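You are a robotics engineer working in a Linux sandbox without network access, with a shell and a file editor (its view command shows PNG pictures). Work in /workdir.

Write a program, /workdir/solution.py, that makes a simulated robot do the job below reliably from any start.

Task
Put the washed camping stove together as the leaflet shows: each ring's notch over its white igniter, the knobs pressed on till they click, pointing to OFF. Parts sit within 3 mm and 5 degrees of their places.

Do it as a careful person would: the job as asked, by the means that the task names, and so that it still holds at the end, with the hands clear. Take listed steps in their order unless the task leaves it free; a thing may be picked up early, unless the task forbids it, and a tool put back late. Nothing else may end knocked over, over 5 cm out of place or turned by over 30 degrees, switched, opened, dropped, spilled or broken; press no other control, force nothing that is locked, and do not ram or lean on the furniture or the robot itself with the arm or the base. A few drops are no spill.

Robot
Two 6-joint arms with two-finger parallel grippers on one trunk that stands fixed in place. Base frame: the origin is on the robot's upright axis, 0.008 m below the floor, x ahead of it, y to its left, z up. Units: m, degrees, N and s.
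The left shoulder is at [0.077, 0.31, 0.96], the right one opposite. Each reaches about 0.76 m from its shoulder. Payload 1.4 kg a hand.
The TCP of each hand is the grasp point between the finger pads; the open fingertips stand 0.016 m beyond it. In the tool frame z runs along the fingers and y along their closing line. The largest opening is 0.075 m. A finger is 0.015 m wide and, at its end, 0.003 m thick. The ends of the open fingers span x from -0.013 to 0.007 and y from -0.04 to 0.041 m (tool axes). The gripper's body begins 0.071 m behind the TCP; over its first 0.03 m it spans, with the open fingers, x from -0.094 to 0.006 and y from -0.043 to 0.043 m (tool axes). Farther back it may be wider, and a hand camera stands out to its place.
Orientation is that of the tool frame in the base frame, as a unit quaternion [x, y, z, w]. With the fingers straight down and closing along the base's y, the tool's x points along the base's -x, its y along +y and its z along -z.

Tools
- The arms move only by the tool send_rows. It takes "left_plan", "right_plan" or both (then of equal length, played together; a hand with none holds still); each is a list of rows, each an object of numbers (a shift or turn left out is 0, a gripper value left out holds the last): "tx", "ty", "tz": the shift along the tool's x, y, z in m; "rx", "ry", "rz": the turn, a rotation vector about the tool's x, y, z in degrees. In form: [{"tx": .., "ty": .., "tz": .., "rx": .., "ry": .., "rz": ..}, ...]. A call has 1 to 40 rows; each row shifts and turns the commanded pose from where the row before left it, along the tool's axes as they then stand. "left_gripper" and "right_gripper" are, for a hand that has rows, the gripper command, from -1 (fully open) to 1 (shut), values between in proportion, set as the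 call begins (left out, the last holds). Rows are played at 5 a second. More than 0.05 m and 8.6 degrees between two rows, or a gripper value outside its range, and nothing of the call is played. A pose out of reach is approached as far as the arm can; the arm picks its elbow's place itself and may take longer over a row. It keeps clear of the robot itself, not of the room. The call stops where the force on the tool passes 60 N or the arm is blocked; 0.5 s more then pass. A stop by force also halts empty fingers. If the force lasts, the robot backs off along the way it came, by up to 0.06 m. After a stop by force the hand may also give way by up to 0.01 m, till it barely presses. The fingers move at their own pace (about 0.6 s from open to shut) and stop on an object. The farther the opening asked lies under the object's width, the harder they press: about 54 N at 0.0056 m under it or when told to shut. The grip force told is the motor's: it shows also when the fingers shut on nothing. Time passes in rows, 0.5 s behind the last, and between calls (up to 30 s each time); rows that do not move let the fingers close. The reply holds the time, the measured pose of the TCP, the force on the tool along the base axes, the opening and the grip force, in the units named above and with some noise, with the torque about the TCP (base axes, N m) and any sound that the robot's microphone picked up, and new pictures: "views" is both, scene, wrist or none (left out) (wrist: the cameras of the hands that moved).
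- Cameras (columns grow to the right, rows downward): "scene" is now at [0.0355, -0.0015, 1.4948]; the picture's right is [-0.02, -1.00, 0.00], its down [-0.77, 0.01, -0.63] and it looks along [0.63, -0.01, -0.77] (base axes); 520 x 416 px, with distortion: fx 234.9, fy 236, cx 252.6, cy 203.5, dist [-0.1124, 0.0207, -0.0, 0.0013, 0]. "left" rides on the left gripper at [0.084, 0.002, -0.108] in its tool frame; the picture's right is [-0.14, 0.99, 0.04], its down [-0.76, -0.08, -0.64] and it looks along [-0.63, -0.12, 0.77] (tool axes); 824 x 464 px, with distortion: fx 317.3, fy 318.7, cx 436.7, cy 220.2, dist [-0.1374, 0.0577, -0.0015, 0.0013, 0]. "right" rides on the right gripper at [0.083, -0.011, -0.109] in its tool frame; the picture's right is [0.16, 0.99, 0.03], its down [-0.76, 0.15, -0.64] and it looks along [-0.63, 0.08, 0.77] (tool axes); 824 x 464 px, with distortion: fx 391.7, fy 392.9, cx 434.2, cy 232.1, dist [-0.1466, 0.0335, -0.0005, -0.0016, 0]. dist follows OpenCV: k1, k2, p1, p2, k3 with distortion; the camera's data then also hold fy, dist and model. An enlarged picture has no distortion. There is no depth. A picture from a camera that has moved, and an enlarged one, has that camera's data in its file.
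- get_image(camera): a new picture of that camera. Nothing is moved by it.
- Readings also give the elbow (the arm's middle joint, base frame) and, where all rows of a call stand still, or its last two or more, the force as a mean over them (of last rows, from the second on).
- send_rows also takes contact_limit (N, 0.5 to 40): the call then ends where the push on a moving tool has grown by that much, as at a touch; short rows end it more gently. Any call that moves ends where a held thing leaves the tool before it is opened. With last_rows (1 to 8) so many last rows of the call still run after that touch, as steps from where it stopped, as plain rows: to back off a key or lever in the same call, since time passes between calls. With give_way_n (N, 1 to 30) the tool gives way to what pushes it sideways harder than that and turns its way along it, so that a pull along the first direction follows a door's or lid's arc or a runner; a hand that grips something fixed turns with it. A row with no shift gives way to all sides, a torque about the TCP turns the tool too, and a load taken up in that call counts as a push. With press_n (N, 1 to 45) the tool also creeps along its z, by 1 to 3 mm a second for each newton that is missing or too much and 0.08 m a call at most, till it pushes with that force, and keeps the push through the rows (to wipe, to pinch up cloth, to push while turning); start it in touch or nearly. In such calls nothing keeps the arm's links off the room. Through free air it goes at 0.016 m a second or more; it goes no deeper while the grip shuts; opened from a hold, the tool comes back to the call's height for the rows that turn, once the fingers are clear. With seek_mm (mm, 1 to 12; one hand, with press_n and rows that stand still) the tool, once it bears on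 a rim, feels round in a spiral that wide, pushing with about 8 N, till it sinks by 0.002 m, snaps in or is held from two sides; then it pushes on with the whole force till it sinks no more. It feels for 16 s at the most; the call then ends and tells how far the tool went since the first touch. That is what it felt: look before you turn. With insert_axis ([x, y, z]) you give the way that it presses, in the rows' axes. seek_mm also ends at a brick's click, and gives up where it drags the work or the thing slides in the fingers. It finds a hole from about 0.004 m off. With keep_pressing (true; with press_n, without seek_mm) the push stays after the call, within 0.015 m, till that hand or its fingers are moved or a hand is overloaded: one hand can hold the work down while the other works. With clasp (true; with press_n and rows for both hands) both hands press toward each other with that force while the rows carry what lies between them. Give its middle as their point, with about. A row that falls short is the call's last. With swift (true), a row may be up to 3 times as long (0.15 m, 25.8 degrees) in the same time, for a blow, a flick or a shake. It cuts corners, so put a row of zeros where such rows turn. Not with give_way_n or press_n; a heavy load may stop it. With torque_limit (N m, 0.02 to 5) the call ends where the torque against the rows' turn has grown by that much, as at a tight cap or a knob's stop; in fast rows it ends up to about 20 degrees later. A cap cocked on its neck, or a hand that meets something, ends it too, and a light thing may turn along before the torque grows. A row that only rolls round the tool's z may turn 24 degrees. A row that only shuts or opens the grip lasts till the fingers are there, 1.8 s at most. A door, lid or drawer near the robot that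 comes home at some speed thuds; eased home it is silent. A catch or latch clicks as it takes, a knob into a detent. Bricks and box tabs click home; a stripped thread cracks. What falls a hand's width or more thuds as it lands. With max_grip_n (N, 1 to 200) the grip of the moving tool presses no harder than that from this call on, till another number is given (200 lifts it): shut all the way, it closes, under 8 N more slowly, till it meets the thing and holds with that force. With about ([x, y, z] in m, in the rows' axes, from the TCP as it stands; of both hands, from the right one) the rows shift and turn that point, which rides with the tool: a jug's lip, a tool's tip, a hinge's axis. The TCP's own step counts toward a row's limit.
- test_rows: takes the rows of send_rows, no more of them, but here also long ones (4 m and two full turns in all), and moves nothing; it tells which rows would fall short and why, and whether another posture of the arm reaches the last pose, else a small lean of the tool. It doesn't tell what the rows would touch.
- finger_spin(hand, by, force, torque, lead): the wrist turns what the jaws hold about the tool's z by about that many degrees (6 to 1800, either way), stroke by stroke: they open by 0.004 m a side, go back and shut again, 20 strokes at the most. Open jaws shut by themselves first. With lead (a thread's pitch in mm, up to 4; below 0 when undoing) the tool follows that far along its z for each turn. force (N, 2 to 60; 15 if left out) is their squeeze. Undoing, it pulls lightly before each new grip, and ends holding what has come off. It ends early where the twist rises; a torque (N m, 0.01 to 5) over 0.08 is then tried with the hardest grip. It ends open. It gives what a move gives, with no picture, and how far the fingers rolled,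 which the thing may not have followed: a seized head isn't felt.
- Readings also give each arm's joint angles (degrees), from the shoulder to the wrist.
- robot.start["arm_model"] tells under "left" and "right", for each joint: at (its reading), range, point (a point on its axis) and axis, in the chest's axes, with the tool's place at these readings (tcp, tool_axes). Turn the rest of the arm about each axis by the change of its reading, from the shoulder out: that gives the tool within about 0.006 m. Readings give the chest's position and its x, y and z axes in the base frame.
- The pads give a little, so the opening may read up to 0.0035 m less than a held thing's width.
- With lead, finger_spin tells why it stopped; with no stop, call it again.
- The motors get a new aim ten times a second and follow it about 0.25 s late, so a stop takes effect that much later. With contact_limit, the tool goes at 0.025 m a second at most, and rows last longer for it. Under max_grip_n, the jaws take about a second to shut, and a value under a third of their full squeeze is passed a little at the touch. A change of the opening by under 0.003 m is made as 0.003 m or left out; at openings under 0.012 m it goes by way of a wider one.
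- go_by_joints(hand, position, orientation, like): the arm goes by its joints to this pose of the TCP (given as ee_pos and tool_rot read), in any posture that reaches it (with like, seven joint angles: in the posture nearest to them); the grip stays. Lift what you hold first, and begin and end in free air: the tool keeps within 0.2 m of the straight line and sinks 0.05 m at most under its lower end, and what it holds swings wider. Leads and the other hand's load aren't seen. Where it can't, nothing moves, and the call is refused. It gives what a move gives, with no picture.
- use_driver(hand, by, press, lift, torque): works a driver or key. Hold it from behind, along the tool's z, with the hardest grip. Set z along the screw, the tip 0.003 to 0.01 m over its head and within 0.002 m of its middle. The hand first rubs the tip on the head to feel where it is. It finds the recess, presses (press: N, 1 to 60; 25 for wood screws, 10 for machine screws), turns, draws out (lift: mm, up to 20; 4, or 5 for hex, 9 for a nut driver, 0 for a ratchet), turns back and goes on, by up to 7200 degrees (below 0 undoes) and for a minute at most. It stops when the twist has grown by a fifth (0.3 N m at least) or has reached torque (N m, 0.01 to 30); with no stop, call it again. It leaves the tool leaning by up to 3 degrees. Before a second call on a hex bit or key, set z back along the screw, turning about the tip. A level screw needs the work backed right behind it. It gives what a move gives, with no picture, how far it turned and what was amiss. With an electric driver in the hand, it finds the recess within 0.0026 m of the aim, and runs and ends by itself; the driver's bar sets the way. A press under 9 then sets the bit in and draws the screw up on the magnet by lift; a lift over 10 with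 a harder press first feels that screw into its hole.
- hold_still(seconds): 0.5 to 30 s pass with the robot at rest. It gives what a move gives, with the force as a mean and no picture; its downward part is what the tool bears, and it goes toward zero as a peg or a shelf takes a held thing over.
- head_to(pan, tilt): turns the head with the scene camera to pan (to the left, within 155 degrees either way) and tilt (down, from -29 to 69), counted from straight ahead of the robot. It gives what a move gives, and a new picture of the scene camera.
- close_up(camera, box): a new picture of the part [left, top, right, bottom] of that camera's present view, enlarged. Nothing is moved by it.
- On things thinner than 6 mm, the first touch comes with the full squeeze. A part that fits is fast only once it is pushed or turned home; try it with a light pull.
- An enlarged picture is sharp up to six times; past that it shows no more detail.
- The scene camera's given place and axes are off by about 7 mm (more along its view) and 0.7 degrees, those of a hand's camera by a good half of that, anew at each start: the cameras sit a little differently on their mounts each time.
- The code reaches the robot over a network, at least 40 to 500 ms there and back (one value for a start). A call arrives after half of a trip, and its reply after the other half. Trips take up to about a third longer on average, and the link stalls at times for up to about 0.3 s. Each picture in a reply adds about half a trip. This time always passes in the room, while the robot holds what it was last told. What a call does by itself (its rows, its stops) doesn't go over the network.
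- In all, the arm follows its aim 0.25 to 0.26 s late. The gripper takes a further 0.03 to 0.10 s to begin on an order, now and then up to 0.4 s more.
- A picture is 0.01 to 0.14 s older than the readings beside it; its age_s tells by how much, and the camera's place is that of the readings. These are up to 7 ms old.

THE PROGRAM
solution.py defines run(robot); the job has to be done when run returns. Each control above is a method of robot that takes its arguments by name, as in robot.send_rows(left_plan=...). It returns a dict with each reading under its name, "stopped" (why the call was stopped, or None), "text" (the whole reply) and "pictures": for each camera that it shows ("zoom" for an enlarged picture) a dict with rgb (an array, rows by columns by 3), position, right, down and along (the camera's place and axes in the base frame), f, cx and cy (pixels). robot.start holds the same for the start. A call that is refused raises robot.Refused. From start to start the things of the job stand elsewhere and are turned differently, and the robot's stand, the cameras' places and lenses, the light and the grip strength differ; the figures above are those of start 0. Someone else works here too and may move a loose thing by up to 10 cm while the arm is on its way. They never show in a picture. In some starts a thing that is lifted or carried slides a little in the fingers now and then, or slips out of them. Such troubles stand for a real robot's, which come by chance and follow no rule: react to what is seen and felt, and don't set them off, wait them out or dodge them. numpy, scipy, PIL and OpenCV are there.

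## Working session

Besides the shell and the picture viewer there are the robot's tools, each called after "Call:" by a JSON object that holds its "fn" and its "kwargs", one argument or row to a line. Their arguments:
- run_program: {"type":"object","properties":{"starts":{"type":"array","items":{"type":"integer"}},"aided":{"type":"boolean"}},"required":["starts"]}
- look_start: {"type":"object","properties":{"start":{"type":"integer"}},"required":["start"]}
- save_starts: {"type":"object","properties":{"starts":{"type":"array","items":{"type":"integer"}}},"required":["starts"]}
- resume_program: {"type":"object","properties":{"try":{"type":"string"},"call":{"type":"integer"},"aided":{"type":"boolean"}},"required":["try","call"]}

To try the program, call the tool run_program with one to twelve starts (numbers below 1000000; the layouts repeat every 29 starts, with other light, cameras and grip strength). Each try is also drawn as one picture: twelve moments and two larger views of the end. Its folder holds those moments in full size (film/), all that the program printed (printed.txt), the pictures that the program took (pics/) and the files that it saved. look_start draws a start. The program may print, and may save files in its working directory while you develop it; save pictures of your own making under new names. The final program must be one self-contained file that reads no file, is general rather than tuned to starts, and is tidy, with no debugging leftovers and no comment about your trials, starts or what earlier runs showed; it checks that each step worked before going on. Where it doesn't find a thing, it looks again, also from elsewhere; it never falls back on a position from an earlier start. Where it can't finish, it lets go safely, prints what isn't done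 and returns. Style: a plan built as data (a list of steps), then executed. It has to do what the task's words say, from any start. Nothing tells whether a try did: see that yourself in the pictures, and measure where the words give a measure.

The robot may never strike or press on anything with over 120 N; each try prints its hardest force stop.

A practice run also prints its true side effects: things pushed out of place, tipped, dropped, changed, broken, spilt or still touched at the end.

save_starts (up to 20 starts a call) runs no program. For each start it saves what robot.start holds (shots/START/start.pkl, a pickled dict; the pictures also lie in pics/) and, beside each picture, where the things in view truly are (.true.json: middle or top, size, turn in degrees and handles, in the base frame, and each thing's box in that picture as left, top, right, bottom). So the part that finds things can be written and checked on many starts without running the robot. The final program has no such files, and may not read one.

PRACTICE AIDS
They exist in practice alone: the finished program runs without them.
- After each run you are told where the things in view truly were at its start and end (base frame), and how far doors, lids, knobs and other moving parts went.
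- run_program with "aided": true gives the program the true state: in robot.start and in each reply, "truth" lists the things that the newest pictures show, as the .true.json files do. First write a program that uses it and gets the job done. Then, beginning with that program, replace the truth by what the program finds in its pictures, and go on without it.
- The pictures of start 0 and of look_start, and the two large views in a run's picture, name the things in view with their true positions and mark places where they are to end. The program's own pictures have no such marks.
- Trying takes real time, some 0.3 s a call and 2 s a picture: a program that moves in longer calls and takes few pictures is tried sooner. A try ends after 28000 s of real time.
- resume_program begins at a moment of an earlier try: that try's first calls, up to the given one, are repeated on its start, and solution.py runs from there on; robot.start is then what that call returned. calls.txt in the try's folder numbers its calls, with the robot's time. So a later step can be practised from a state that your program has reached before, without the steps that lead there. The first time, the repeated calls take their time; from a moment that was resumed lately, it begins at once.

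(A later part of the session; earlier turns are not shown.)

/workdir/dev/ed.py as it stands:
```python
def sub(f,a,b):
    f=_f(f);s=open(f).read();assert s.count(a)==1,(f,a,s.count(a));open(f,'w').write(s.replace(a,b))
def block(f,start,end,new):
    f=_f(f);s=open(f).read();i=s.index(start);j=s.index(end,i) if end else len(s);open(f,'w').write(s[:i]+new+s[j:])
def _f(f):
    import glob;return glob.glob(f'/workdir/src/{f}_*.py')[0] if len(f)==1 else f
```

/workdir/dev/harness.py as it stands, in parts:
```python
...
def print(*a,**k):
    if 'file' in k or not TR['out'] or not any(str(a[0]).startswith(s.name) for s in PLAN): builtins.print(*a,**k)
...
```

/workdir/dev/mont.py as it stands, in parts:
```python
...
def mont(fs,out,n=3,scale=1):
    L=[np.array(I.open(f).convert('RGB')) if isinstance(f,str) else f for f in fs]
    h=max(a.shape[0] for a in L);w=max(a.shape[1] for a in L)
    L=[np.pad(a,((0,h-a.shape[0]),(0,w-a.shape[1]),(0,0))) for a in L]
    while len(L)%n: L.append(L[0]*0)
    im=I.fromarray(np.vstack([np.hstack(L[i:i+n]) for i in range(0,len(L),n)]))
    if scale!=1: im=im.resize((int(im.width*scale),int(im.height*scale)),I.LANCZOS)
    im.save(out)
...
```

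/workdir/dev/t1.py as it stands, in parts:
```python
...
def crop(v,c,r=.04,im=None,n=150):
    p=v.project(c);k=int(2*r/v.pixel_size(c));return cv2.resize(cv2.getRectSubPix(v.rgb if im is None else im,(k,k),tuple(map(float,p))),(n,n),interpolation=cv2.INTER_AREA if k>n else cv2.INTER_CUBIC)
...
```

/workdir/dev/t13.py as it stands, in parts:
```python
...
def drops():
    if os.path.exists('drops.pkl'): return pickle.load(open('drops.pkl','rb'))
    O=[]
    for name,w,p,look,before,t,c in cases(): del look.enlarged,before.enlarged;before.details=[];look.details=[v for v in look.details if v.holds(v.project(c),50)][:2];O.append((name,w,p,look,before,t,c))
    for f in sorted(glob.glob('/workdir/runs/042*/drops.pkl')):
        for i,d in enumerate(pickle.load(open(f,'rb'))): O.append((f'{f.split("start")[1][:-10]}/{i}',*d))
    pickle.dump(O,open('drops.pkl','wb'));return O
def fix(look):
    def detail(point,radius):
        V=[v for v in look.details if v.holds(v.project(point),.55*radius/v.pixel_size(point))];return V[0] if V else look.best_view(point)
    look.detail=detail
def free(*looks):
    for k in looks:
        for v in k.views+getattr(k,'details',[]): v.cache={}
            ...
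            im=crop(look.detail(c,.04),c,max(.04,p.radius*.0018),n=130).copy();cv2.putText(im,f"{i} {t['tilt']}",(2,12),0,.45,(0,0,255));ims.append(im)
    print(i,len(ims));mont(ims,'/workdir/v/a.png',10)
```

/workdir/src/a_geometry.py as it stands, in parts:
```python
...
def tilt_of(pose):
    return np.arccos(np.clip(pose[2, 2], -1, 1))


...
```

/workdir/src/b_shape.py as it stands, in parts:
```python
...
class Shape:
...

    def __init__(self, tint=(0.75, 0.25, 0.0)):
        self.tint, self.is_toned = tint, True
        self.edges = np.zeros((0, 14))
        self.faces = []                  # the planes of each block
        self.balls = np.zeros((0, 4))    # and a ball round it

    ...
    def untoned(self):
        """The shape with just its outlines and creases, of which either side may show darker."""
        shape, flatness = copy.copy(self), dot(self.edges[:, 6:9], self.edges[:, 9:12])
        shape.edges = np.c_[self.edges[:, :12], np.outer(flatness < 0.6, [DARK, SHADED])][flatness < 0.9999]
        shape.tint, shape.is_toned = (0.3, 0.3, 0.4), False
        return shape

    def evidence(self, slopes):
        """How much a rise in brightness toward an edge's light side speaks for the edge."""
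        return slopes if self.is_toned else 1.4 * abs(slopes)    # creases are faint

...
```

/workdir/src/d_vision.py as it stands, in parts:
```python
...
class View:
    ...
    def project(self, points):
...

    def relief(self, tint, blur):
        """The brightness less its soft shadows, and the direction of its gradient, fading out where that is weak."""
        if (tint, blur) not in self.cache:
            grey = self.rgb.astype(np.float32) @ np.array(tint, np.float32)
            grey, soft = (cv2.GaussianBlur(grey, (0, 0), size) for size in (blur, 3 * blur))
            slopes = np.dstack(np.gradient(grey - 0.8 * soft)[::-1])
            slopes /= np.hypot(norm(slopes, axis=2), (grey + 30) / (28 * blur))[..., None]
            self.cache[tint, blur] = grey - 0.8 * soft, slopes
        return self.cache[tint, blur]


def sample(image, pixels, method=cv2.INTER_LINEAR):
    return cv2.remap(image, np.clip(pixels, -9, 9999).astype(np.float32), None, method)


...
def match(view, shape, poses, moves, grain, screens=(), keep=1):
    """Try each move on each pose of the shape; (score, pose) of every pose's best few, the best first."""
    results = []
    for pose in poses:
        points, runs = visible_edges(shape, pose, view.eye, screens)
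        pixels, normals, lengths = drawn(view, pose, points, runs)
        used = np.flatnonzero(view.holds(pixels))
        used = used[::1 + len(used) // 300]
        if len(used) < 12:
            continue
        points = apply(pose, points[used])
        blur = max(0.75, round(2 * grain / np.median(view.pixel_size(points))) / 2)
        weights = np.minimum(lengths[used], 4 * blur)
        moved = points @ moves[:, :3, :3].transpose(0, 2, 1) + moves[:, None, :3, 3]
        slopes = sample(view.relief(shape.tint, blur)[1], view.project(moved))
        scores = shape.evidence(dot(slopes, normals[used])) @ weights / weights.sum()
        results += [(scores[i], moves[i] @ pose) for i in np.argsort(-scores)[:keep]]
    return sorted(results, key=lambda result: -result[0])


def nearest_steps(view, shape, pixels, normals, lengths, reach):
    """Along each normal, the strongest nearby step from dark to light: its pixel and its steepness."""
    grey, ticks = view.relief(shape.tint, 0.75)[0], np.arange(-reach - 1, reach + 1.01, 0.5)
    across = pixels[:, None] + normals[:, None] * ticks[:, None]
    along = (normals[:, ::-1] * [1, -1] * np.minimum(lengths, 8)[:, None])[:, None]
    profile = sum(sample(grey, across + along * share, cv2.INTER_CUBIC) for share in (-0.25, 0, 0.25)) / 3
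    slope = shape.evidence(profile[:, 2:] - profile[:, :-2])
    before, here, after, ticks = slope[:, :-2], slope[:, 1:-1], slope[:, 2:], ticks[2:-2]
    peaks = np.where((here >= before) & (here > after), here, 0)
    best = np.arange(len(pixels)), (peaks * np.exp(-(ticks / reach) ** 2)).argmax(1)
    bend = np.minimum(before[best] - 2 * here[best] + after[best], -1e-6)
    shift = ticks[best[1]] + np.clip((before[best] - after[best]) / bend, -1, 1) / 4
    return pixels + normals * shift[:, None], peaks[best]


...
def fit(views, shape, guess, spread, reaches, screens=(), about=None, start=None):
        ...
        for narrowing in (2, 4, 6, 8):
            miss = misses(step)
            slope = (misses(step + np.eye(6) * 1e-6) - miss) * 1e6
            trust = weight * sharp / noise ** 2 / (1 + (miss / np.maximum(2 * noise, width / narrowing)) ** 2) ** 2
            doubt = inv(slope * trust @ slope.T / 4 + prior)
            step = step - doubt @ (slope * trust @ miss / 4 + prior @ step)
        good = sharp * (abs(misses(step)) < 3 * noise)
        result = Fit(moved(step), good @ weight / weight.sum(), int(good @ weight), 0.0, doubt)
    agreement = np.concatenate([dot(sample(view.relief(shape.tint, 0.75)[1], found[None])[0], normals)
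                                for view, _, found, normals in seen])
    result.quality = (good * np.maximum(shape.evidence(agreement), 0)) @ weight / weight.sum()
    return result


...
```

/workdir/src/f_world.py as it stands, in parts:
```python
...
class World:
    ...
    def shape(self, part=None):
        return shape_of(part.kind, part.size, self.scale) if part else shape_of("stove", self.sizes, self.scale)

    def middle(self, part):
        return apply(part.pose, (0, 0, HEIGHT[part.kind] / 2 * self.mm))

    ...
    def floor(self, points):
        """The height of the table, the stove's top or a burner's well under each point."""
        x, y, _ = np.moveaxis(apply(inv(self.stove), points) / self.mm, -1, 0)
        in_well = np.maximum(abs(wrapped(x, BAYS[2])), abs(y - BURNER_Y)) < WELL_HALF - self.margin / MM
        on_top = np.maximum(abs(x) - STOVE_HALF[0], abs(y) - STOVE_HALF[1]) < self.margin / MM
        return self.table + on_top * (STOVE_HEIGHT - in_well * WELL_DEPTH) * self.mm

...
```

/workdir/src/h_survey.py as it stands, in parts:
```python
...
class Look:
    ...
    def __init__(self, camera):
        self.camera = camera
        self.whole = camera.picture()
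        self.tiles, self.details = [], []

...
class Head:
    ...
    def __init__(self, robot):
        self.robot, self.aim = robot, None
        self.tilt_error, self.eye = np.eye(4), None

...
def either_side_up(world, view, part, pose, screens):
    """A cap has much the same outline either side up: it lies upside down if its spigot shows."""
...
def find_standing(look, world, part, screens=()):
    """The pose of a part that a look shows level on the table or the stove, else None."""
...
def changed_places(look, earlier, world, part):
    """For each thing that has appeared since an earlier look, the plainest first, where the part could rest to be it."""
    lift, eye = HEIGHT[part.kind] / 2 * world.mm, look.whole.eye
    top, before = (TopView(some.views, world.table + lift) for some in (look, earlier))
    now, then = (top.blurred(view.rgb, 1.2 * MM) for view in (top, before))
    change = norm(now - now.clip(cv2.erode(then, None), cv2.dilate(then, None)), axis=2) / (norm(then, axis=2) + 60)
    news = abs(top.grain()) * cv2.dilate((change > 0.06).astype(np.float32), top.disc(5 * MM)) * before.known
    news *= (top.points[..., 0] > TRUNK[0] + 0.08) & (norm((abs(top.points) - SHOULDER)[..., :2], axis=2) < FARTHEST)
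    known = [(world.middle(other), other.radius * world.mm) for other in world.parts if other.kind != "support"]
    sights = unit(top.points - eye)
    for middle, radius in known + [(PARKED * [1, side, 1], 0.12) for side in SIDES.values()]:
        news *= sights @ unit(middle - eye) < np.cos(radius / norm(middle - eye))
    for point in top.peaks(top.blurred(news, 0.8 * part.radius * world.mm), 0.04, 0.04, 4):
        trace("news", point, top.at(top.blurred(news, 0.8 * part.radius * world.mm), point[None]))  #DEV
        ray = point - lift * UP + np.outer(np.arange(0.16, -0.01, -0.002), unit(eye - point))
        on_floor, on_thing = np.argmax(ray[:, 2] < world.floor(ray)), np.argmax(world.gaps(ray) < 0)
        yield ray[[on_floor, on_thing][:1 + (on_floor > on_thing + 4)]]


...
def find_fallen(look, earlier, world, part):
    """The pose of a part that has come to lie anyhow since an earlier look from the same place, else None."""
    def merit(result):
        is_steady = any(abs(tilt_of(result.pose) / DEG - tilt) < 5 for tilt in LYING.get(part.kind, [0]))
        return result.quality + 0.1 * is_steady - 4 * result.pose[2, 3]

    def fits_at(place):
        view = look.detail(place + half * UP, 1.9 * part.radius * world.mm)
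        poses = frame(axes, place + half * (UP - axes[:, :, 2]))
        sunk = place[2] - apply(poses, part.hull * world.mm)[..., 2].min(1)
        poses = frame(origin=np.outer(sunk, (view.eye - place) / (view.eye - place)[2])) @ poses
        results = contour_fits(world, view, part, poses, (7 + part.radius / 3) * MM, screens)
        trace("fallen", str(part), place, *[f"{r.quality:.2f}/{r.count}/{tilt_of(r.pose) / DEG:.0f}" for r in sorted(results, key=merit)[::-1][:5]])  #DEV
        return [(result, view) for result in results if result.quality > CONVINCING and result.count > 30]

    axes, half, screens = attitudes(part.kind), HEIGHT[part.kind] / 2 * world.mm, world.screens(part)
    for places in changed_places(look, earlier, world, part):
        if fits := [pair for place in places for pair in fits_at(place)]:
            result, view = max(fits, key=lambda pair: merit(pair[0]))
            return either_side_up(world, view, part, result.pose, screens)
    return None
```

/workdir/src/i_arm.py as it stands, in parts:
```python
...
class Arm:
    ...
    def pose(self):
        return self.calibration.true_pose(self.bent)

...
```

```bash
cd /workdir && cat src/j_job.py
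```

```text
# ---------------------------------------------------------------- the job

HEAD_AIMS = ((5, 56), (25, 52), (-20, 52), (0, 42), (0, 66))
USUAL_HEIGHT = 0.795     # of a stove's top on a table; only the first guess at its distance
ENTRY = {"ring": RING_SPIGOT, "cap": CAP_SPIGOT, "support": WELL_DEPTH, "knob": SPINDLE_TOP - COLLAR_TOP}
CAUGHT = {"ring": 4, "cap": 3.6, "support": 1.7, "knob": 3.4}    # a part that stops higher over its seat is on a rim
EASY_REACH = 0.675       # from a shoulder's axis to a burner
MOST_DRAWN = 0.040       # the stove stays this near to where it stood
KNOB_FORCES = (8, 14, 20, 25, 30, 34, 38, 42, 46)
CLICKS = {"snap", "click"}


class Job:
    def __init__(self, robot):
        self.head = Head(robot)
        self.arms = [Arm(robot, name) for name in SIDES]
        self.aims = list(HEAD_AIMS)
        self.world = self.stove_home = self.taken_at = self.tidy_look = None
        self.calibrated = self.surveyed = self.upset = False
        self.missing = [Part(kind, size) for kind in ("ring", "cap") for size in RING_RADIUS]
        self.missing += [Part(kind) for kind in ("support", "knob") for _ in BAYS]

    # ---- moving about

    def park(self, busy=None):
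        for arm in self.arms:
            if arm is not busy and distance(arm.reading, arm.rest) > 0.05:
                goal = arm.calibration.true_pose(arm.rest)
                if self.world:
                    self.travel(arm, goal)
                else:
                    arm.follow(sweep(arm.side, arm.pose, goal))

    def travel(self, arm, goal, opening=None):
        self.surveyed = False
        arm.follow(clear_path(self.world, arm, goal, opening or arm.width), opening)

    # ---- getting to know the place

    def find_stove(self):
        self.park()
        for aim in HEAD_AIMS:
            look = self.head.look(aim, USUAL_HEIGHT - STOVE_HEIGHT * MM)
            self.world = find_stove(look, USUAL_HEIGHT)
            if self.world:
                camera = look.whole.pose
                levelled = nudged(camera, np.r_[0, 0, 0, np.cross(self.world.stove[:3, 2], UP)])
                self.head.tilt_error, self.head.eye = inv(look.whole.told) @ levelled, look.whole.eye
                self.world.stove = levelled @ inv(camera) @ self.world.stove
                self.aims.sort(key=lambda other: other != aim)
                return
        raise Setback("the stove is not in sight")

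    def sight_stove(self, arm, view):
        """Where the stove shows in a hand camera's picture, searched as widely as the arm may be off."""
        world, centre = self.world, arm.pose[:3, 3]
        screens = [arm.fingers(), *world.screens()]

        def fit_from(start, reaches):
            return fit([view], world.shape(), world.stove, [0.02] * 3 + [0.1] * 3, np.array(reaches) * MM,
                       screens, frame(origin=centre), start)

        if view.eye[2] < world.stove[2, 3] + 35 * MM:
            return None
        best = fit_from(None, [4, 2, 1, 1])
        searches = [(turns(2 * DEG, 2 * DEG, centre), shifts(16 * MM, 4 * MM, np.eye(3)))]
        if not self.calibrated:
            searches.append((turns(7.5 * DEG, 2.5 * DEG, centre), shifts(18 * MM, 3 * MM)))
        for swings, moves in searches:
            if best.share < 0.75:
                matches = match(view, world.shape(), swings @ world.stove, moves, 2 * MM, screens)
                fits = [fit_from(pose, [7, 5, 4, 3, 2, 2, 1, 1]) for _, pose in matches[:12]]
                best = max([best] + [other for other in fits if other.count > 55], key=lambda result: result.share)
        trace("stove", arm, best, offset(arm.pose, world.stove @ inv(best.pose) @ arm.pose), [view], screens)  #DEV
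        return best if best.share > 0.7 and best.count > 40 else None

    def calibrate(self):
        """Look at the stove with each hand from several sides, to learn the arms' errors and the stove's size."""
        world, sightings = self.world, []
        for arm in self.arms:
            mounted, count = False, 0
            self.park(arm)
            for pose in viewpoints(world, arm):
                self.travel(arm, pose, WIDEST)
                mounted = mounted or arm.find_fingers()
                result = mounted and self.sight_stove(arm, arm.picture())
                if result:
                    tool, noise = inv(result.pose) @ arm.pose, 2 * result.doubt
                    sightings.append((arm, arm.bent, tool @ arm.mount, noise))
                    arm.calibration.learn(arm.bent, world.stove @ tool, noise)
                    count += 1
            if count < 3:
                raise Setback(f"the {arm.name} hand's camera does not make out the stove")
        stove, scale, eye = world.stove, world.scale, self.head.eye

        def misfit(factor):
            world.stove, world.scale = frame(stove[:3, :3], eye + (stove[:3, 3] - eye) * factor), scale * factor
            total = 0
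            for arm in self.arms:
                arm.calibration = Calibration(arm.side)
            for arm, reading, camera, noise in sightings:
                arm.calibration.fade(reading)
                seen = world.stove @ frame(camera[:3, :3], camera[:3, 3] * factor) @ inv(arm.mount)
                total += np.log(20 + arm.calibration.learn(reading, seen, noise))
            return total

        misfit(min(np.arange(0.93, 1.07, 0.001), key=misfit))
        self.calibrated, self.stove_home = True, world.stove
        trace("scale", self)  #DEV

    def is_there(self, look, part):
        """Whether the head sees a part where it was last known; if so, its pose is brought up to date."""
        world, point = self.world, part.pose[:3, 3]
        result = examine(world, look.best_view(point), part, part.pose, 3 * MM)
        if result.quality < 0.75 or part.kind == "ring":
            result = examine(world, look.detail(point, 1.7 * part.radius * world.mm), part, part.pose, 4 * MM)
        trace("still", str(part), result, offset(part.pose, result.pose))  #DEV
        if part.bay is None:
            part.pose = result.pose
            return result.quality > CONVINCING
        # A fitted part is half hidden by the others, so it takes clear evidence to doubt it.
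        if result.quality > 0.75 and norm(offset(part.pose, result.pose)[:3]) > 3 * MM:
            return world.is_seated(replace(part, pose=result.pose), part.bay)
        return result.quality > 0.35 or result.count < 12 and result.share > 0.3

    def lose(self, part):
        if part not in self.missing:
            self.world.parts.remove(part)
            self.missing.append(part)
            part.bay = None

    def recover(self, find, kinds=OUTLINES):
        """Take back into the world those missing parts for which `find` gives a pose, the plainest kinds first."""
        for part in [part for kind in kinds for part in self.missing if part.kind == kind]:
            if (pose := find(part)) is not None:
                part.pose = pose
                self.missing.remove(part)
                self.world.parts.append(part)

    def survey(self):
        """Look over the table with the hands out of the way, and find anew whatever is not where it was."""
        world = self.world
        self.park()
        look = self.head.look(self.aims[0], world.table)
        if not follow_stove(look, world):
            self.aims.append(self.aims.pop(0))
            raise Setback("the stove is not in sight")
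        for kinds in (("support", "cap", "knob"), ("ring",)):    # a cap may turn out to hide a ring
            for part in [part for kind in kinds for part in world.parts if part.kind == kind]:
                is_hidden = part.kind == "ring" and any(other.kind == "cap" for other in world.lying_over(part))
                if part.is_tumbled or not (is_hidden or self.is_there(look, part)):
                    self.lose(part)
            self.recover(functools.partial(find_standing, look, world), kinds)
        if self.tidy_look:
            self.recover(functools.partial(find_fallen, look, self.tidy_look, world))
        if not self.tidy_look or not self.missing and not any(part.is_tumbled for part in world.parts):
            self.tidy_look = look
        if world.extent is None:
            corners = apply(world.stove, level(rectangle(-240, 240, -120, 120), 0) * world.mm)
            world.extent = np.vstack([corners, *map(world.body, world.parts)])
        self.surveyed = True
        trace("survey", self)  #DEV

    def has_next_part(self):
        """Whether a loose part is known of the kind that is to be fitted next."""
        return next((bool(self.world.loose(kind)) for kind in KINDS if self.world.empty_bays(kind)), True)

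    def search(self):
        """Look for missing parts from elsewhere: with the head turned, then with each hand."""
        def finders():
            for aim in self.aims[1:]:
                look = self.head.look(aim, self.world.table)
                yield functools.partial(find_standing, look, self.world)
                yield functools.partial(find_fallen, look, self.tidy_look, self.world)
            for arm in self.arms:
                self.park(arm)
                for pose in lookouts(self.world, arm):
                    self.travel(arm, pose, WIDEST)
                    yield functools.partial(find_standing, self.look(arm), self.world, screens=[arm.fingers()])

        for find in finders():
            self.recover(find)
            if self.has_next_part():
                self.surveyed = True
                return
        raise Setback("not in sight: " + ", ".join(map(str, self.missing)))

    # ---- looking with a hand

    def look(self, arm):
        """A look from the hand; where it shows the stove, it also tells where the hand is."""
        look = Look(arm)
        result = self.sight_stove(arm, look.whole)
        if result:
            arm.calibration.learn(arm.bent, self.world.stove @ inv(result.pose) @ arm.pose, 2 * result.doubt)
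            look.whole.pose = arm.pose @ arm.mount
        return look

    def close_view(self, arm, part, border=0.0):
        look, reach = self.look(arm), 1.5 * part.radius * self.world.mm + border
        return look.whole if part.is_tumbled else look.detail(self.world.middle(part), reach)

    def spot(self, arm, part, least=0.55, tilt=0.0):
        """Measure with the hand's camera where a part rests; a fit under the least quality means it is gone."""
        view, fingers = self.close_view(arm, part, 10 * MM), [arm.fingers()]
        result = examine(self.world, view, part, part.pose, 10 * MM, rise=4 * MM, tilt=tilt + DEG / 2, screens=fingers)
        trace("spot", self, arm, part, result, [view])  #DEV
        if result.quality < least:
            raise Setback(f"the {part} is not where it was")
        return result

    def check_hold(self, arm, lead=0.25):
        """Make sure that the part is still in the fingers, and measure how it lies there."""
        part = arm.load
        if arm.width < 2.5 * MM:
            raise Setback(f"the {part} has slipped out of the fingers")
        part.pose = arm.pose @ arm.hold
        view = self.close_view(arm, part)
        part.pose = arm.pose @ arm.hold
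        result = examine_held(self.world, view, part, arm.fingers(), lead)
        trace("hold", self, arm, part, result, [view])  #DEV
        if result.quality > 0.45:
            part.pose, arm.hold = result.pose, inv(arm.pose) @ result.pose

    def check_ring(self, arm, bay):
        """A ring that has been turned by what was set over it counts as loose again."""
        ring = self.world.fitted("ring", bay)
        turn = turn_under_cap(self.world, self.close_view(arm, ring, 10 * MM), ring, arm.fingers())
        trace("turn", str(ring), turn / DEG)  #DEV
        if abs(turn) > 4.3 * DEG and ring.tries < 6:
            ring.pose, ring.bay = spun(self.world.seat("ring", bay), turn / DEG), None

    # ---- carrying

    def close_on(self, arm, width, thing):
        arm.set_fingers(0)
        trace("width", arm.width, width)  #DEV
        if not -4 * MM < arm.width - width < 1.5 * MM:
            raise Setback(f"the fingers have not closed squarely on the {thing}")

    def grasp(self, leg):
        world, part, arm, grip = self.world, leg.part, leg.arm, leg.grip
        planned, middle = part.pose, world.middle(part)
        tilt = 3 * DEG * (tilt_of(planned) > 2 * DEG)

        def aim():
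            """The planned tool pose, shifted and turned along with the part as it was last seen."""
            along = upright(world.middle(part), yaw_of(part.pose @ inv(planned))) @ frame(origin=-middle)
            return along @ leg.source @ grip.pose

        self.park(arm)
        self.travel(arm, vantage(arm.side, aim()), grip.opening)
        part.pose = self.spot(arm, part, tilt=tilt).pose
        if tilt_of(part.pose @ inv(planned)) > 20 * DEG:
            raise Setback(f"the {part} lies otherwise than it seemed from afar")
        self.travel(arm, raised(aim(), 24 * MM))
        closer = self.spot(arm, part, least=0.2, tilt=tilt)
        if closer.share > 0.8 and tilt_of(closer.pose @ inv(planned)) < 20 * DEG:
            part.pose = closer.pose
        arm.settle(raised(aim(), 18 * MM), 1.5 * MM)
        if arm.lower(aim(), 10 * MM) > 3 * MM:
            raise Setback(f"the fingers don't get down to the {part}")
        arm.settle(aim(), 1.5 * MM)
        part.bay = None
        self.close_on(arm, grip.width, part)
        hold = inv(arm.pose) @ aim() @ inv(grip.pose)
        hold[1, 3] = 0
        arm.load, arm.hold, arm.weight, arm.sounds = part, hold, WEIGHT[part.kind], []
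        self.taken_at = arm.pose @ hold, arm.pose

    def lift(self, arm):
        """Raise what has just been grasped; tells whether it came up."""
        freed = way_out(self.world, arm.load) @ arm.pose
        for height in (HOVER / 5, HOVER, HOVER):
            arm.follow([raised(freed, height)], pace=0.01)
            arm.weigh(height / HOVER)
        self.check_hold(arm)
        trace("rose", (arm.pose - freed)[2, 3])  #DEV
        return (arm.pose - freed)[2, 3] > HOVER / 4

    def can_stand(self, arm, goal):
        """Whether the hand can bring its load to a pose, the way that it now lies in the fingers."""
        tool = goal @ inv(arm.hold)
        return arm.leeway(tool) > -2 * DEG and hand_gaps(self.world, tool, arm.width, arm.load) > -3 * MM

    def tool_over(self, arm, seat, height):
        if not self.can_stand(arm, seat):
            raise Setback(f"the {arm.load} has slid too far in the fingers")
        return raised(seat, height) @ inv(arm.hold)

    def line_up(self, arm, seat, height):
        """Bring the load over its seat, as the hand's camera sees both."""
        for _ in range(3):
            arm.settle(self.tool_over(arm, seat, height), 1 * MM)
            before = arm.pose @ arm.hold
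            self.check_hold(arm)
            if distance(before, arm.load.pose) < 2 * MM:
                break
        if distance(arm.calibration.measured_at, arm.bent) > 0.06:
            raise Setback(f"the {arm.name} hand's camera does not make out the stove")
        arm.settle(self.tool_over(arm, seat, height), 0.8 * MM)

    def insert(self, arm, part, seat):
        entry = ENTRY[part.kind] * self.world.mm
        self.travel(arm, self.tool_over(arm, seat, HOVER + 10 * MM * (part.kind == "support")))
        arm.weigh(0.5)
        self.check_hold(arm)
        for _ in range(3):
            self.line_up(arm, seat, entry + 5 * MM)
            if arm.lower(seat @ inv(arm.hold), 3 * MM) > CAUGHT[part.kind] * MM:
                arm.rub(seat @ inv(arm.hold))
                trace("seek", offset(seat, arm.pose @ arm.hold))  #DEV
                arm.lower(seat @ inv(arm.hold), 3 * MM)
            self.check_hold(arm)
            foot = apply(inv(seat) @ part.pose, level(part.outline, 0) * self.world.mm)
            trace("foot", foot[:, 2].max(), offset(seat, part.pose))  #DEV
            if foot[:, 2].max() < (CAUGHT[part.kind] + 1.8) * MM:
                return
            arm.follow([arm.pose, raised(seat, HOVER) @ inv(arm.hold)], pace=0.01)
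            self.check_hold(arm, lead=0.06)
        raise Setback(f"the {part} does not go into its place")

    def click(self, arm):
        """Press the knob in the fingers down, harder and harder till it is heard to snap on, or withstands a pull."""
        with contextlib.suppress(Setback):    # the very push that does it may be cut short
            for force in KNOB_FORCES:
                arm.press(force)
                trace("press", force, arm.force, arm.sounds)  #DEV
                if CLICKS & set(arm.sounds):
                    break
            arm.press(force / 3)
        if not CLICKS & set(arm.sounds) and arm.rise(HOVER):
            raise Setback("the knob does not click")

    def release(self, arm, opening):
        arm.press(0)
        arm.set_fingers(opening)
        arm.load = None
        arm.rise(HOVER)

    def put_down(self, arm, place, tool):
        """Stand the load on a level place, which itself rights one that has swivelled beyond the hand's reach."""
        tool = place @ inv(arm.hold) if self.can_stand(arm, place) else tool
        self.travel(arm, raised(tool, HOVER))
        arm.weigh(0.5)
        self.look(arm)
        arm.lower(raised(tool, -1 * MM), 8 * MM)

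    def carry(self, leg):
        """Take a part to the end of a leg and leave it there; a knob must have clicked on its spindle."""
        part, arm, goal = leg.part, leg.arm, leg.goal
        is_pressed = leg.last and part.kind == "knob"
        self.grasp(leg)
        if not self.lift(arm):
            if not is_pressed or distance(part.pose, goal) > 0.02:
                raise Setback(f"the {part} does not come up")
        elif leg.last:
            self.insert(arm, part, goal)
        else:
            self.put_down(arm, goal, goal @ leg.grip.pose)
        if is_pressed:
            self.click(arm)
        self.release(arm, leg.grip.opening)
        part.pose = goal

    def fit_part(self, part):
        world, bay = self.world, self.world.bay_for(part)
        part.tries += 1
        for _ in range(8):
            leg = plan_leg(world, self.arms, part, world.seat(part.kind, bay))
            if leg is None:
                break
            trace("leg", str(leg.part), bay, leg)  #DEV
            may_topple = leg.part.is_tumbled
            self.carry(leg)
            if may_topple:
                return self.lose(leg.part)
            self.travel(leg.arm, vantage(leg.arm.side, leg.goal @ leg.grip.pose))
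            leg.part.pose = self.spot(leg.arm, leg.part, tilt=3 * DEG).pose
            if leg.last:  #DEV
                trace("seated", str(part), offset(leg.goal, part.pose), world.is_seated(part, bay))  #DEV
            if leg.last and world.is_seated(part, bay):
                part.bay = bay
                return self.check_ring(leg.arm, bay) if part.kind in ("cap", "support") else None
            part.tries += leg.last
        raise Setback(f"the {part} can't be brought to its place")

    def fit_next(self, kind):
        self.fit_part(min(self.world.loose(kind), key=lambda part: (part.tries - 4 * part.is_tumbled, part.pose[0, 3])))

    def let_go(self):
        """Put whatever is still in a hand back where it was taken, failing that straight down; lift the hands clear."""
        taken_at, self.taken_at = self.taken_at, None
        for arm in self.arms:
            if arm.load:
                self.lose(arm.load)
                has_risen = arm.rise(HOVER)
                if arm.width > 3 * MM and has_risen and taken_at:
                    self.put_down(arm, *taken_at)
                elif arm.width > 3 * MM:
                    arm.lower(raised(arm.pose, self.world.table - (arm.pose @ arm.hold)[2, 3]), 12 * MM)
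            if distance(arm.reading, arm.rest) > 0.05:
                self.release(arm, min(arm.width + 8 * MM, WIDEST))
        self.upset = self.surveyed = False

    # ---- bringing the burners within reach

    def overreach(self):
        """The bay whose burner is farthest from its nearer arm, that arm, and the way to draw the stove."""
        ways = np.array([[(SHOULDER * [1, arm.side, 0] - self.world.seat("ring", bay)[:3, 3]) * [1, 1, 0]
                          for arm in self.arms] for bay in range(len(BAYS))])
        bay = norm(ways, axis=2).min(1).argmax()
        nearer = norm(ways[bay], axis=1).argmin()
        allowed = MOST_DRAWN - norm(offset(self.stove_home, self.world.stove)[:3])
        length = min(norm(ways[bay, nearer]) - EASY_REACH, allowed)
        return bay, self.arms[nearer], unit(ways[bay, nearer]) * max(length, 0)

    def is_in_reach(self):
        return norm(self.overreach()[2]) < 8 * MM or not self.world.empty_bays("support")

    def draw_stove(self):
        """Slide the stove a little nearer by one of its bare spindles."""
        bay, arm, way = self.overreach()
        spindle = self.world.on_stove(BAYS[bay], SPINDLE_Y, COLLAR_TOP + 1.5)[:3, 3]
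        tools = np.array([pinch(spindle, np.arctan2(-way[1], -way[0]), lean) for lean in LEANS])
        tool = tools[np.argmax(arm.leeway(raised(tools, HOVER)) > 3 * DEG)]
        self.park(arm)
        self.travel(arm, raised(tool, HOVER), 22 * MM)
        self.look(arm)
        arm.settle(raised(tool, 16 * MM), 1.5 * MM)
        arm.lower(tool, 8 * MM)
        self.close_on(arm, SPINDLE_WIDTH * self.world.mm, "spindle")
        arm.drag(way + 14 * MM * unit(way))
        arm.drag(-12 * MM * unit(way))    # back off any part that it has pushed along, to leave room for the fingers
        self.release(arm, 22 * MM)


# ---------------------------------------------------------------- the plan

@dataclass(frozen=True)
class Step:
    name: str
    act: object
    is_done: object
    tries: int
    optional: bool = False


def fitting(name, kind):
    return Step(name, lambda job: job.fit_next(kind), lambda job: not job.world.empty_bays(kind), 16)


PREPARATION = [
    Step("let go after a setback", Job.let_go, lambda job: not job.upset, 80),
    Step("find the stove", Job.find_stove, lambda job: job.world is not None, 3),
    Step("learn the arms' errors", Job.calibrate, lambda job: job.calibrated, 3),
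    Step("look over the table with the hands clear", Job.survey, lambda job: job.surveyed, 80),
    Step("look for missing parts from elsewhere", Job.search, Job.has_next_part, 5),
    Step("bring the burners within reach", Job.draw_stove, Job.is_in_reach, 3, optional=True),
]
ASSEMBLY = [
    fitting("seat the rings with their notches over the igniters", "ring"),
    fitting("put the caps on the rings", "cap"),
    fitting("set the pan supports into the wells", "support"),
    fitting("press the knobs on, pointing to OFF", "knob"),
]
PLAN = PREPARATION + ASSEMBLY


def attempt(step, job):
    try:
        step.act(job)
    except (Setback, job.head.robot.Refused) as setback:
        trace("SETBACK", setback)  #DEV
        print(f"{step.name}: {setback}")
        job.upset = True


def run(robot):
    """Always take the first step of the plan that is not done; after any move, that is a new look."""
    job, taken = Job(robot), []

    def is_due(step):
        return not step.is_done(job) and not (step.optional and taken.count(step) >= step.tries)

    while step := next(filter(is_due, PLAN), None):
        if taken.count(step) >= step.tries:
            print("Not done:", "; ".join(step.name for step in ASSEMBLY if not (job.world and step.is_done(job))))
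            return
        taken.append(step)
        attempt(step, job)
    print("The stove is put together.")
```

```bash
cd /workdir/dev && python - <<'E'
from ed import *
sub('h',"0.8 * part.radius * world.mm), 0.04, 0.04, 4)","0.8 * part.radius * world.mm), 0.04, 0.27, 4)")
E
cat > t15.py <<'E'
from t13 import *
import sys,time
R=[]
lib.trace=lambda tag,*a:R.append((tag,*a))
sel=[int(a) for a in sys.argv[3:]]
for i,(name,w,p,look,before,t,c) in enumerate(drops()):
    if i%int(sys.argv[2])!=int(sys.argv[1]) or sel and i not in sel: continue
    fix(look);R.clear();t0=time.time()
    P=find_standing(look,w,p);how='S'
    if P is None: P=find_fallen(look,before,w,p);how='F'
    F=[r for r in R if r[0]=='fallen']
    if P is None: print(i,p,t['tilt'],'NONE',*[r[3:] for r in F[:2]])
    else:
        q=replace(p,pose=P);e=(w.middle(q)-c)*1e3;dt=tilt_of(P)/DEG-t['tilt']
        bad=norm(e)>(12 if p.kind!='support' else 16) or abs(dt)>8
        print(i,p,t['tilt'],how,*(['BAD',e.round(),round(tilt_of(P)/DEG),*[r[3:] for r in F[:2]]] if bad or sel else [F[-1][3] if F else '']),flush=True)
    free(look,before)
E
(python t15.py 0 2 > /tmp/a0 2>&1 & python t15.py 1 2 > /tmp/a1 2>&1; wait); cat /tmp/a0 /tmp/a1 | sort -n | grep -v " 0.0 S\| 0 S"
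```

```text
0 medium ring 180 F 0.78/92/179
2 medium cap 173 F 1.26/63/7
4 small ring 47 F 0.97/91/47
5 large ring 170 F 0.78/88/169
8 knob 5 S 
9 medium ring 170 F 0.88/84/170
10 small ring 48 F BAD [-3.  2.  1.] 32 ('1.01/92/32', '0.91/90/47', '0.98/95/30', '0.88/84/47', '0.88/79/47')
12 medium ring 90 NONE ('0.60/69/90', '0.57/67/90', '0.53/13/60', '0.39/11/45', '0.38/11/45')
13 small ring 90 F BAD [ -15. -346.   -5.] 2 ('0.78/50/2', '0.76/48/2', '0.76/49/3', '0.90/54/141', '0.75/50/8')
15 medium ring 60 F 0.79/60/59
16 small ring 47 F 0.86/83/47
18 small ring 48 F 0.84/83/48
20 large ring 170 F 0.41/47/46
22 knob 130 S BAD [ -377. -1009.   740.] 0
23 small cap 180 S 
27 support 12 F 0.80/259/12
28 small ring 48 F 0.75/47/49
29 medium ring 43 F 0.79/88/43
30 large ring 37 F 0.81/79/38
31 knob 89 F 1.10/86/90
33 small cap 180 F BAD [ 68. -13.  10.] 163 ('0.75/32/17', '0.78/33/78', '0.68/32/15', '0.68/27/47', '0.72/46/141')
35 large cap 10 F 0.68/44/14
37 support 3 F 0.95/300/3
39 small ring 48 F 0.78/60/49
40 medium ring 180 F 0.86/92/179
41 large ring 169 F 0.81/92/169
44 knob 88 F 1.16/85/88
47 large cap 159 S BAD [-1.  1. -6.] 180
48 support 0 F BAD [ -31. -132.   29.] 20 ('0.90/230/20', '0.88/225/20', '0.88/226/20', '0.65/184/19', '0.57/176/15')
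49 support 0 F BAD [-80. 253.  55.] 1 ('0.94/253/1', '0.90/246/4', '0.90/246/4', '0.90/245/4', '0.83/226/2') ('0.89/241/0', '0.71/209/8', '0.72/198/7', '0.69/191/5', '0.66/184/6')
51 small ring 49 F BAD [  9. -10.   2.] 61 ('0.68/40/61', '0.50/45/47', '0.52/53/14', '0.50/55/5', '0.51/61/28')
52 medium ring 180 NONE
53 large ring 180 F BAD [ 36. 125.  16.] 119 ('0.60/41/60', '0.63/38/119', '0.47/41/90', '0.50/33/77', '0.43/27/63')
57 medium cap 62 F BAD [ 110.   85. -196.] 5 ('0.98/55/5', '0.95/50/1', '0.96/53/5', '0.98/54/5', '0.88/45/83')
59 support 30 NONE ('0.42/151/23', '0.36/139/34', '0.38/139/31', '0.32/126/24', '0.37/135/31')
60 support 10 F 0.88/286/10
61 small ring 49 NONE ('0.60/57/48', '0.51/56/23', '0.53/38/59', '0.48/64/16', '0.50/48/54')
62 medium ring 43 F 0.93/86/43
64 knob 180 F 1.14/90/179
65 knob 115 F BAD [-3.  1.  4.] 90 ('1.03/45/90', '1.03/80/116', '0.83/45/90', '0.66/21/85', '0.66/20/85') ('0.71/41/87', '0.63/24/86', '0.71/38/77', '0.68/39/55', '0.65/32/38')
69 support 4 F 0.69/220/3
71 small ring 90 F 0.74/78/92
72 medium ring 180 F 0.73/76/180
73 large ring 175 F 0.81/95/180
74 knob 106 F 1.17/87/106
75 knob 120 F BAD [-0.  0.  2.] 108 ('1.03/37/108', '0.96/75/121', '0.87/33/111', '0.85/28/111', '0.84/45/113')
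76 knob 58 F BAD [  42.  120. -208.] 180 ('1.10/91/180', '0.98/44/84', '1.02/87/180', '1.01/86/180', '0.97/44/84')
77 medium ring 43 F 0.67/62/46
79 knob 88 NONE
80 knob 88 F 1.10/57/88
```

```bash
cd /workdir/dev && cat x3.py && cat t1.py && cat > t16.py <<'E'
from t13 import *
import sys
D=drops();ims=[]
for i in map(int,sys.argv[1:]):
    name,w,p,look,before,t,c=D[i];fix(look)
    im=crop(look.detail(c,.04),c,max(.05,p.radius*.0018),n=200).copy();cv2.putText(im,f"{i} {p} {t['tilt']}",(2,12),0,.45,(0,0,255));ims.append(im)
    print(i,name,c.round(3),len(w.parts),[str(q) for q in w.parts if q.is_tumbled])
mont(ims,'/workdir/v/a.png',6)
E
python t16.py 12 13 20 33 47 48 49 51 53 59 61 65
```

```text
from lib import *
import lib
def main(robot):
    TR['pics']=False
    rng=np.random.default_rng(int(robot.start['pictures']['scene']['f']*1000));j=Job(robot);j.find_stove();j.calibrate();j.survey();w=j.world;D=[]
    before=j.tidy_look
    for p in [p for k in ('ring','knob','cap','support') for p in w.loose(k)]:
        try:
            leg=plan_leg(w,j.arms,p,w.seat(p.kind,w.bay_for(p)))
            if not leg or leg.part is not p: continue
            arm=leg.arm;j.grasp(leg);j.lift(arm)
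            path=clear_path(w,arm,raised(leg.goal@leg.grip.pose,HOVER),arm.width);k=rng.integers(len(path)//4,4*len(path)//5+1)
            a=rng.uniform(70,130)*DEG*(p.kind!='support');roll=rng.uniform(-1,1)*(p.kind!='support')
            for h in np.arange(0,.13,.01):
                q=[raised(path[k],h)@frame(rotation((0,-a*b,0))@rotation((0,0,roll*b))) for b in np.linspace(0,1,10)]
                q=list(itertools.takewhile(lambda x:arm.leeway(x)>3*DEG and hand_gaps(w,x,.075,p)>.02,q))
                if len(q)==10: break
            arm.follow([*path[:k+1],*q]);arm.set_fingers(WIDEST if p.kind!='support' else .03);arm.load=None
            if q: arm.follow([raised(x,.01) for x in q[::-1]])
        except Setback as e:
            say('SETBACK',e);j.let_go();j.park();before=j.head.look(j.aims[0],w.table);continue
        j.park();look=j.head.look(j.aims[0],w.table);j.head.picture();T=TR['truth'];follow_stove(look,w)
        W=true_stove(T)[0];W=TR['W'] if W is None else W
        C=[(t,apply(w.stove@inv(W),t['centre'])) for t in T if t['name'].split()[-1]==p.kind and t['name'].startswith(p.size)]
        w.parts.remove(p)
        if C:
            t,c=max(C,key=lambda x:min([norm(x[1]-w.middle(o)) for o in w.parts if o.kind==p.kind]+[9]))
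            look.detail(c,2.1*p.radius*w.mm);b=bare(look);b.details=look.details
            for v in b.details: v.cache={}
            D.append((copy.deepcopy(w),copy.deepcopy(p),b,bare(before),t,c));p.pose=upright(c-UP*HEIGHT[p.kind]/2*w.mm,t['yaw']*DEG);w.parts.append(p)
        before=look
        pickle.dump(D,open('drops.pkl','wb'))
    print([(d[1].kind[0],d[4]['tilt']) for d in D])
from lib import *
def crop(v,c,r=.04,im=None,n=150):
    p=v.project(c);k=int(2*r/v.pixel_size(c));return cv2.resize(cv2.getRectSubPix(v.rgb if im is None else im,(k,k),tuple(map(float,p))),(n,n),interpolation=cv2.INTER_AREA if k>n else cv2.INTER_CUBIC)
def data():
    for f in sorted(glob.glob('/workdir/runs/*/tumbled.pkl')):
        w,look,D,T,W=pickle.load(open(f,'rb'))
        for d in D: yield w,look,d,T,W
if __name__=='__main__':
    R=[[crop(v,d['c']) for v in [d['head']]+[h[0] for h in d['hand']]] for w,look,d,T,W in data()];print([(d['t']['name'],d['t']['tilt']) for _,_,d,_,_ in data()])
    mont([r[i] for i in range(3) for r in R],'/workdir/v/a.png',len(R))
12 041/26/70 [ 0.51 -0.02  0.75] 11 []
13 041/26/147 [0.46 0.08 0.74] 10 []
20 11/2 [0.46 0.27 0.76] 11 []
33 13/5 [ 0.57 -0.17  0.8 ] 11 []
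47 14/8 [ 0.62 -0.14  0.74] 11 []
48 14/9 [0.62 0.6  0.75] 11 []
49 14/10 [ 0.7  -0.27  0.75] 11 []
51 18/0 [ 0.41 -0.07  0.76] 11 []
53 18/2 [ 0.39 -0.15  0.76] 11 []
59 18/8 [0.65 0.33 0.8 ] 11 []
61 2/0 [0.59 0.   0.81] 11 []
65 2/4 [ 0.65 -0.09  0.76] 11 []
```

View /workdir/v/a.png

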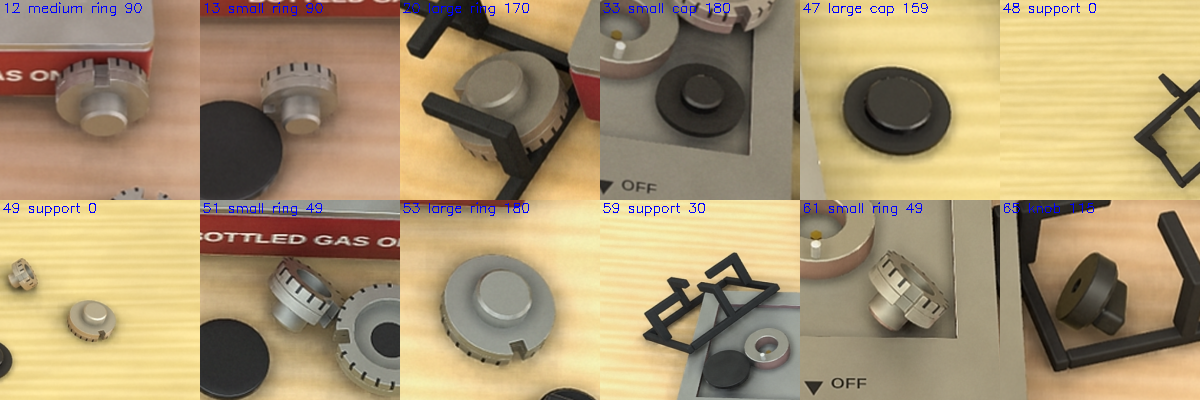

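```bash
cd /workdir/dev && cp -r ../src src_042 && python - <<'E'
from ed import *
sub('b',"def __init__(self, tint=(0.75, 0.25, 0.0)):\n        self.tint, self.is_toned = tint, True","def __init__(self, tint=(0.75, 0.25, 0.0)):\n        self.tints, self.is_toned = (tint,), True    # the mixes of red, green and blue in which it is looked for")
sub('b',"shape.tint, shape.is_toned = (0.3, 0.3, 0.4), False","shape.tints, shape.is_toned = ((0.3, 0.3, 0.4), (0.6, 0.0, -0.6)), False")
sub('b','''"""How much a rise in brightness toward an edge's light side speaks for the edge."""
        return slopes if self.is_toned else 1.4 * abs(slopes)    # creases are faint''','''"""How much the rises of its tints toward an edge's light side speak for the edge."""
        return slopes[..., 0] if self.is_toned else 1.4 * norm(slopes, axis=-1)    # creases are faint''')
block('d',"    def relief(self","def sample(",'''    def relief(self, tints, blur):
        """The picture in some tints, less soft shadows, and the direction of its gradients, fading where they are weak."""
        if (tints, blur) not in self.cache:
            shades = self.rgb.astype(np.float32) @ np.array(tints, np.float32).T
            shades, soft = (np.atleast_3d(cv2.GaussianBlur(shades, (0, 0), size)) for size in (blur, 3 * blur))
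            slopes = np.dstack(np.gradient(shades - 0.8 * soft, axis=(1, 0)))
            slopes /= np.hypot(norm(slopes, axis=2), (shades[..., 0] + 30) / (28 * blur))[..., None]
            self.cache[tints, blur] = shades - 0.8 * soft, slopes
        return self.cache[tints, blur]

    def evidence(self, shape, blur, pixels, normals):
        """How well the picture's gradients agree with a shape's edges at rows of pixels."""
        slopes = sample(self.relief(shape.tints, blur)[1], pixels).reshape(*pixels.shape, -1)
        return shape.evidence(np.einsum("mnit,ni->mnt", slopes, normals))


''')
sub('d','''        slopes = sample(view.relief(shape.tint, blur)[1], view.project(moved))
        scores = shape.evidence(dot(slopes, normals[used])) @ weights / weights.sum()''','''        scores = view.evidence(shape, blur, view.project(moved), normals[used]) @ weights / weights.sum()''')
sub('d',"grey, ticks = view.relief(shape.tint, 0.75)[0]","shades, ticks = view.relief(shape.tints, 0.75)[0]")
sub('d',"sum(sample(grey, across","sum(sample(shades, across")
sub('d',"shape.evidence(profile[:, 2:] - profile[:, :-2])","shape.evidence(np.atleast_3d(profile[:, 2:] - profile[:, :-2]))")
sub('d','''    agreement = np.concatenate([dot(sample(view.relief(shape.tint, 0.75)[1], found[None])[0], normals)
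                                for view, _, found, normals in seen])
    result.quality = (good * np.maximum(shape.evidence(agreement), 0)) @ weight / weight.sum()''','''    agreement = np.concatenate([view.evidence(shape, 0.75, found[None], normals)[0] for view, _, found, normals in seen])
    result.quality = (good * np.maximum(agreement, 0)) @ weight / weight.sum()''')
sub('h',"return result.quality + 0.1 * is_steady - 4 * result.pose[2, 3]","return result.quality + result.count / 500 + 0.1 * is_steady - 4 * (result.pose[2, 3] - world.floor(result.pose[:3, 3]))")
block('h',"    for places in changed_places(look, earlier",None,'''    fits = [pair for place in changed_places(look, earlier, world, part) for pair in fits_at(place)]
    result, view = max(fits, key=lambda pair: merit(pair[0]), default=(None, None))
    return result and either_side_up(world, view, part, result.pose, screens)
''')
sub('h',"yield ray[[on_floor","yield from ray[[on_floor")
E
grep -n "tint\b\|relief" ../src/*.py *.py | grep -v "^../src/[bd]_" | head
sed -i "s/F\[-1\]\[3\] if F else ''/max(f[3] for f in F if len(f)>3) if F else ''/" t15.py
cat > r15.sh <<'E'
(python t15.py 0 2 $@ > /tmp/a0 2>&1 & python t15.py 1 2 $@ > /tmp/a1 2>&1; wait); cat /tmp/a0 /tmp/a1 | sort -n | grep -v " 0.0 S\| 0 S $\|^\(22\|48\|49\|57\|76\|52\|79\) " | awk '/BAD|NONE/{print "\n" $0;next}{printf "%s; ",$0}'
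E
time sh r15.sh
```

```text
../src/c_models.py:18:    shape = Shape(tint=(0.0, 0.8, 0.2))
../src/i_arm.py:77:    def carrying(self, readings, relief=0.0):
../src/i_arm.py:78:        """The commands that hold the tool at these readings under the weight of its load, less a relief."""
../src/i_arm.py:81:        return Posture(self.side, readings).straining((self.weight - relief) * UP, self.hold[:3, 3])
b1.py:23:        def slopes(self,tint,blur):
b1.py:24:            if ("slopes", tint, blur) not in self.cache:
b1.py:25:                g=self.grey(tint, blur);s = np.dstack(np.gradient(g-a*self.grey(tint,3*blur))[::-1])
b1.py:26:                self.cache["slopes", tint, blur] = s / np.hypot(norm(s, axis=2), b*(g+c) / blur)[..., None]
b1.py:27:            return self.cache["slopes", tint, blur]
fallback_034.py:117:    def __init__(self, tint=(0.75, 0.25, 0.0)):
0 medium ring 180 F 0.82/92/180; 2 medium cap 173 F 1.17/154/173; 4 small ring 47 F 0.98/92/47; 5 large ring 170 F 0.76/86/169; 8 knob 5 S ; 9 medium ring 170 F 0.86/81/170; 10 small ring 48 F 0.93/91/47; 
12 medium ring 90 NONE ('0.54/13/60', '0.58/68/90', '0.40/11/45', '0.45/36/122', '0.43/13/59')

13 small ring 90 F BAD [ -16. -346.   -6.] 3 ('0.79/50/3', '0.78/49/3', '0.75/47/2', '0.93/56/141', '0.82/58/110') ('0.79/68/90', '0.76/78/91', '0.57/60/98', '0.43/54/88', '0.43/48/92')
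15 medium ring 60 F 0.79/59/59; 16 small ring 47 F 0.86/86/47; 18 small ring 48 F 0.86/84/48; 
20 large ring 170 F BAD [-76.  62.  13.] 107 ('0.72/60/170', '0.69/59/170', '0.56/41/19', '0.56/26/62', '0.47/36/15') ('0.42/47/53', '0.45/46/18', '0.33/40/5', '0.43/49/21', '0.36/42/45')

21 knob 0 S BAD [ -50. -607.    0.] 0
23 small cap 180 S ; 27 support 12 F 0.94/288/12; 28 small ring 48 F 0.75/48/49; 29 medium ring 43 F 0.80/87/43; 30 large ring 37 F 0.83/82/38; 31 knob 89 F 1.09/87/90; 33 small cap 180 F 1.17/97/178; 35 large cap 10 F 0.66/43/14; 37 support 3 F 0.95/301/3; 39 small ring 48 F 0.83/62/49; 40 medium ring 180 F 0.91/97/180; 41 large ring 169 F 0.82/90/169; 44 knob 88 F 1.19/86/88; 
47 large cap 159 S BAD [-1.  1. -6.] 180

50 support 0 S BAD [208.  23.   0.] 0
51 small ring 49 F 0.68/59/48; 53 large ring 180 F 0.87/92/179; 
54 knob 0 S BAD [-231.   49.   -0.] 0

55 knob 0 S BAD [-102. -430.  -58.] 0

58 large cap 0 S BAD [206.  53.   3.] 180

59 support 30 NONE ('0.43/159/23', '0.36/139/34', '0.36/145/33', '0.38/141/32', '0.37/139/31')
60 support 10 F 0.82/268/10; 61 small ring 49 F 0.74/71/48; 62 medium ring 43 F 0.93/85/43; 64 knob 180 F 1.14/89/179; 
65 knob 115 F BAD [-3.  1.  4.] 90 ('1.03/45/90', '1.02/79/116', '0.83/45/90', '0.67/21/85', '0.65/19/85') ('0.73/41/87', '0.76/59/70', '0.72/33/58', '0.68/39/54', '0.65/32/37')
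69 support 4 F 0.86/268/4; 
70 support 0 S BAD [20.  8. -0.] 0
71 small ring 90 F 0.74/78/92; 72 medium ring 180 F 0.73/76/180; 73 large ring 175 F 0.85/99/180; 74 knob 106 F 1.17/87/106; 
75 knob 120 F BAD [-0.  0.  2.] 108 ('1.03/37/108', '0.96/74/121', '0.88/29/110', '0.88/33/111', '0.81/63/123')
77 medium ring 43 F 0.71/66/45; 80 knob 88 F 1.10/57/88; 
real	3m49.798s
user	6m6.567s
sys	0m6.896s
```

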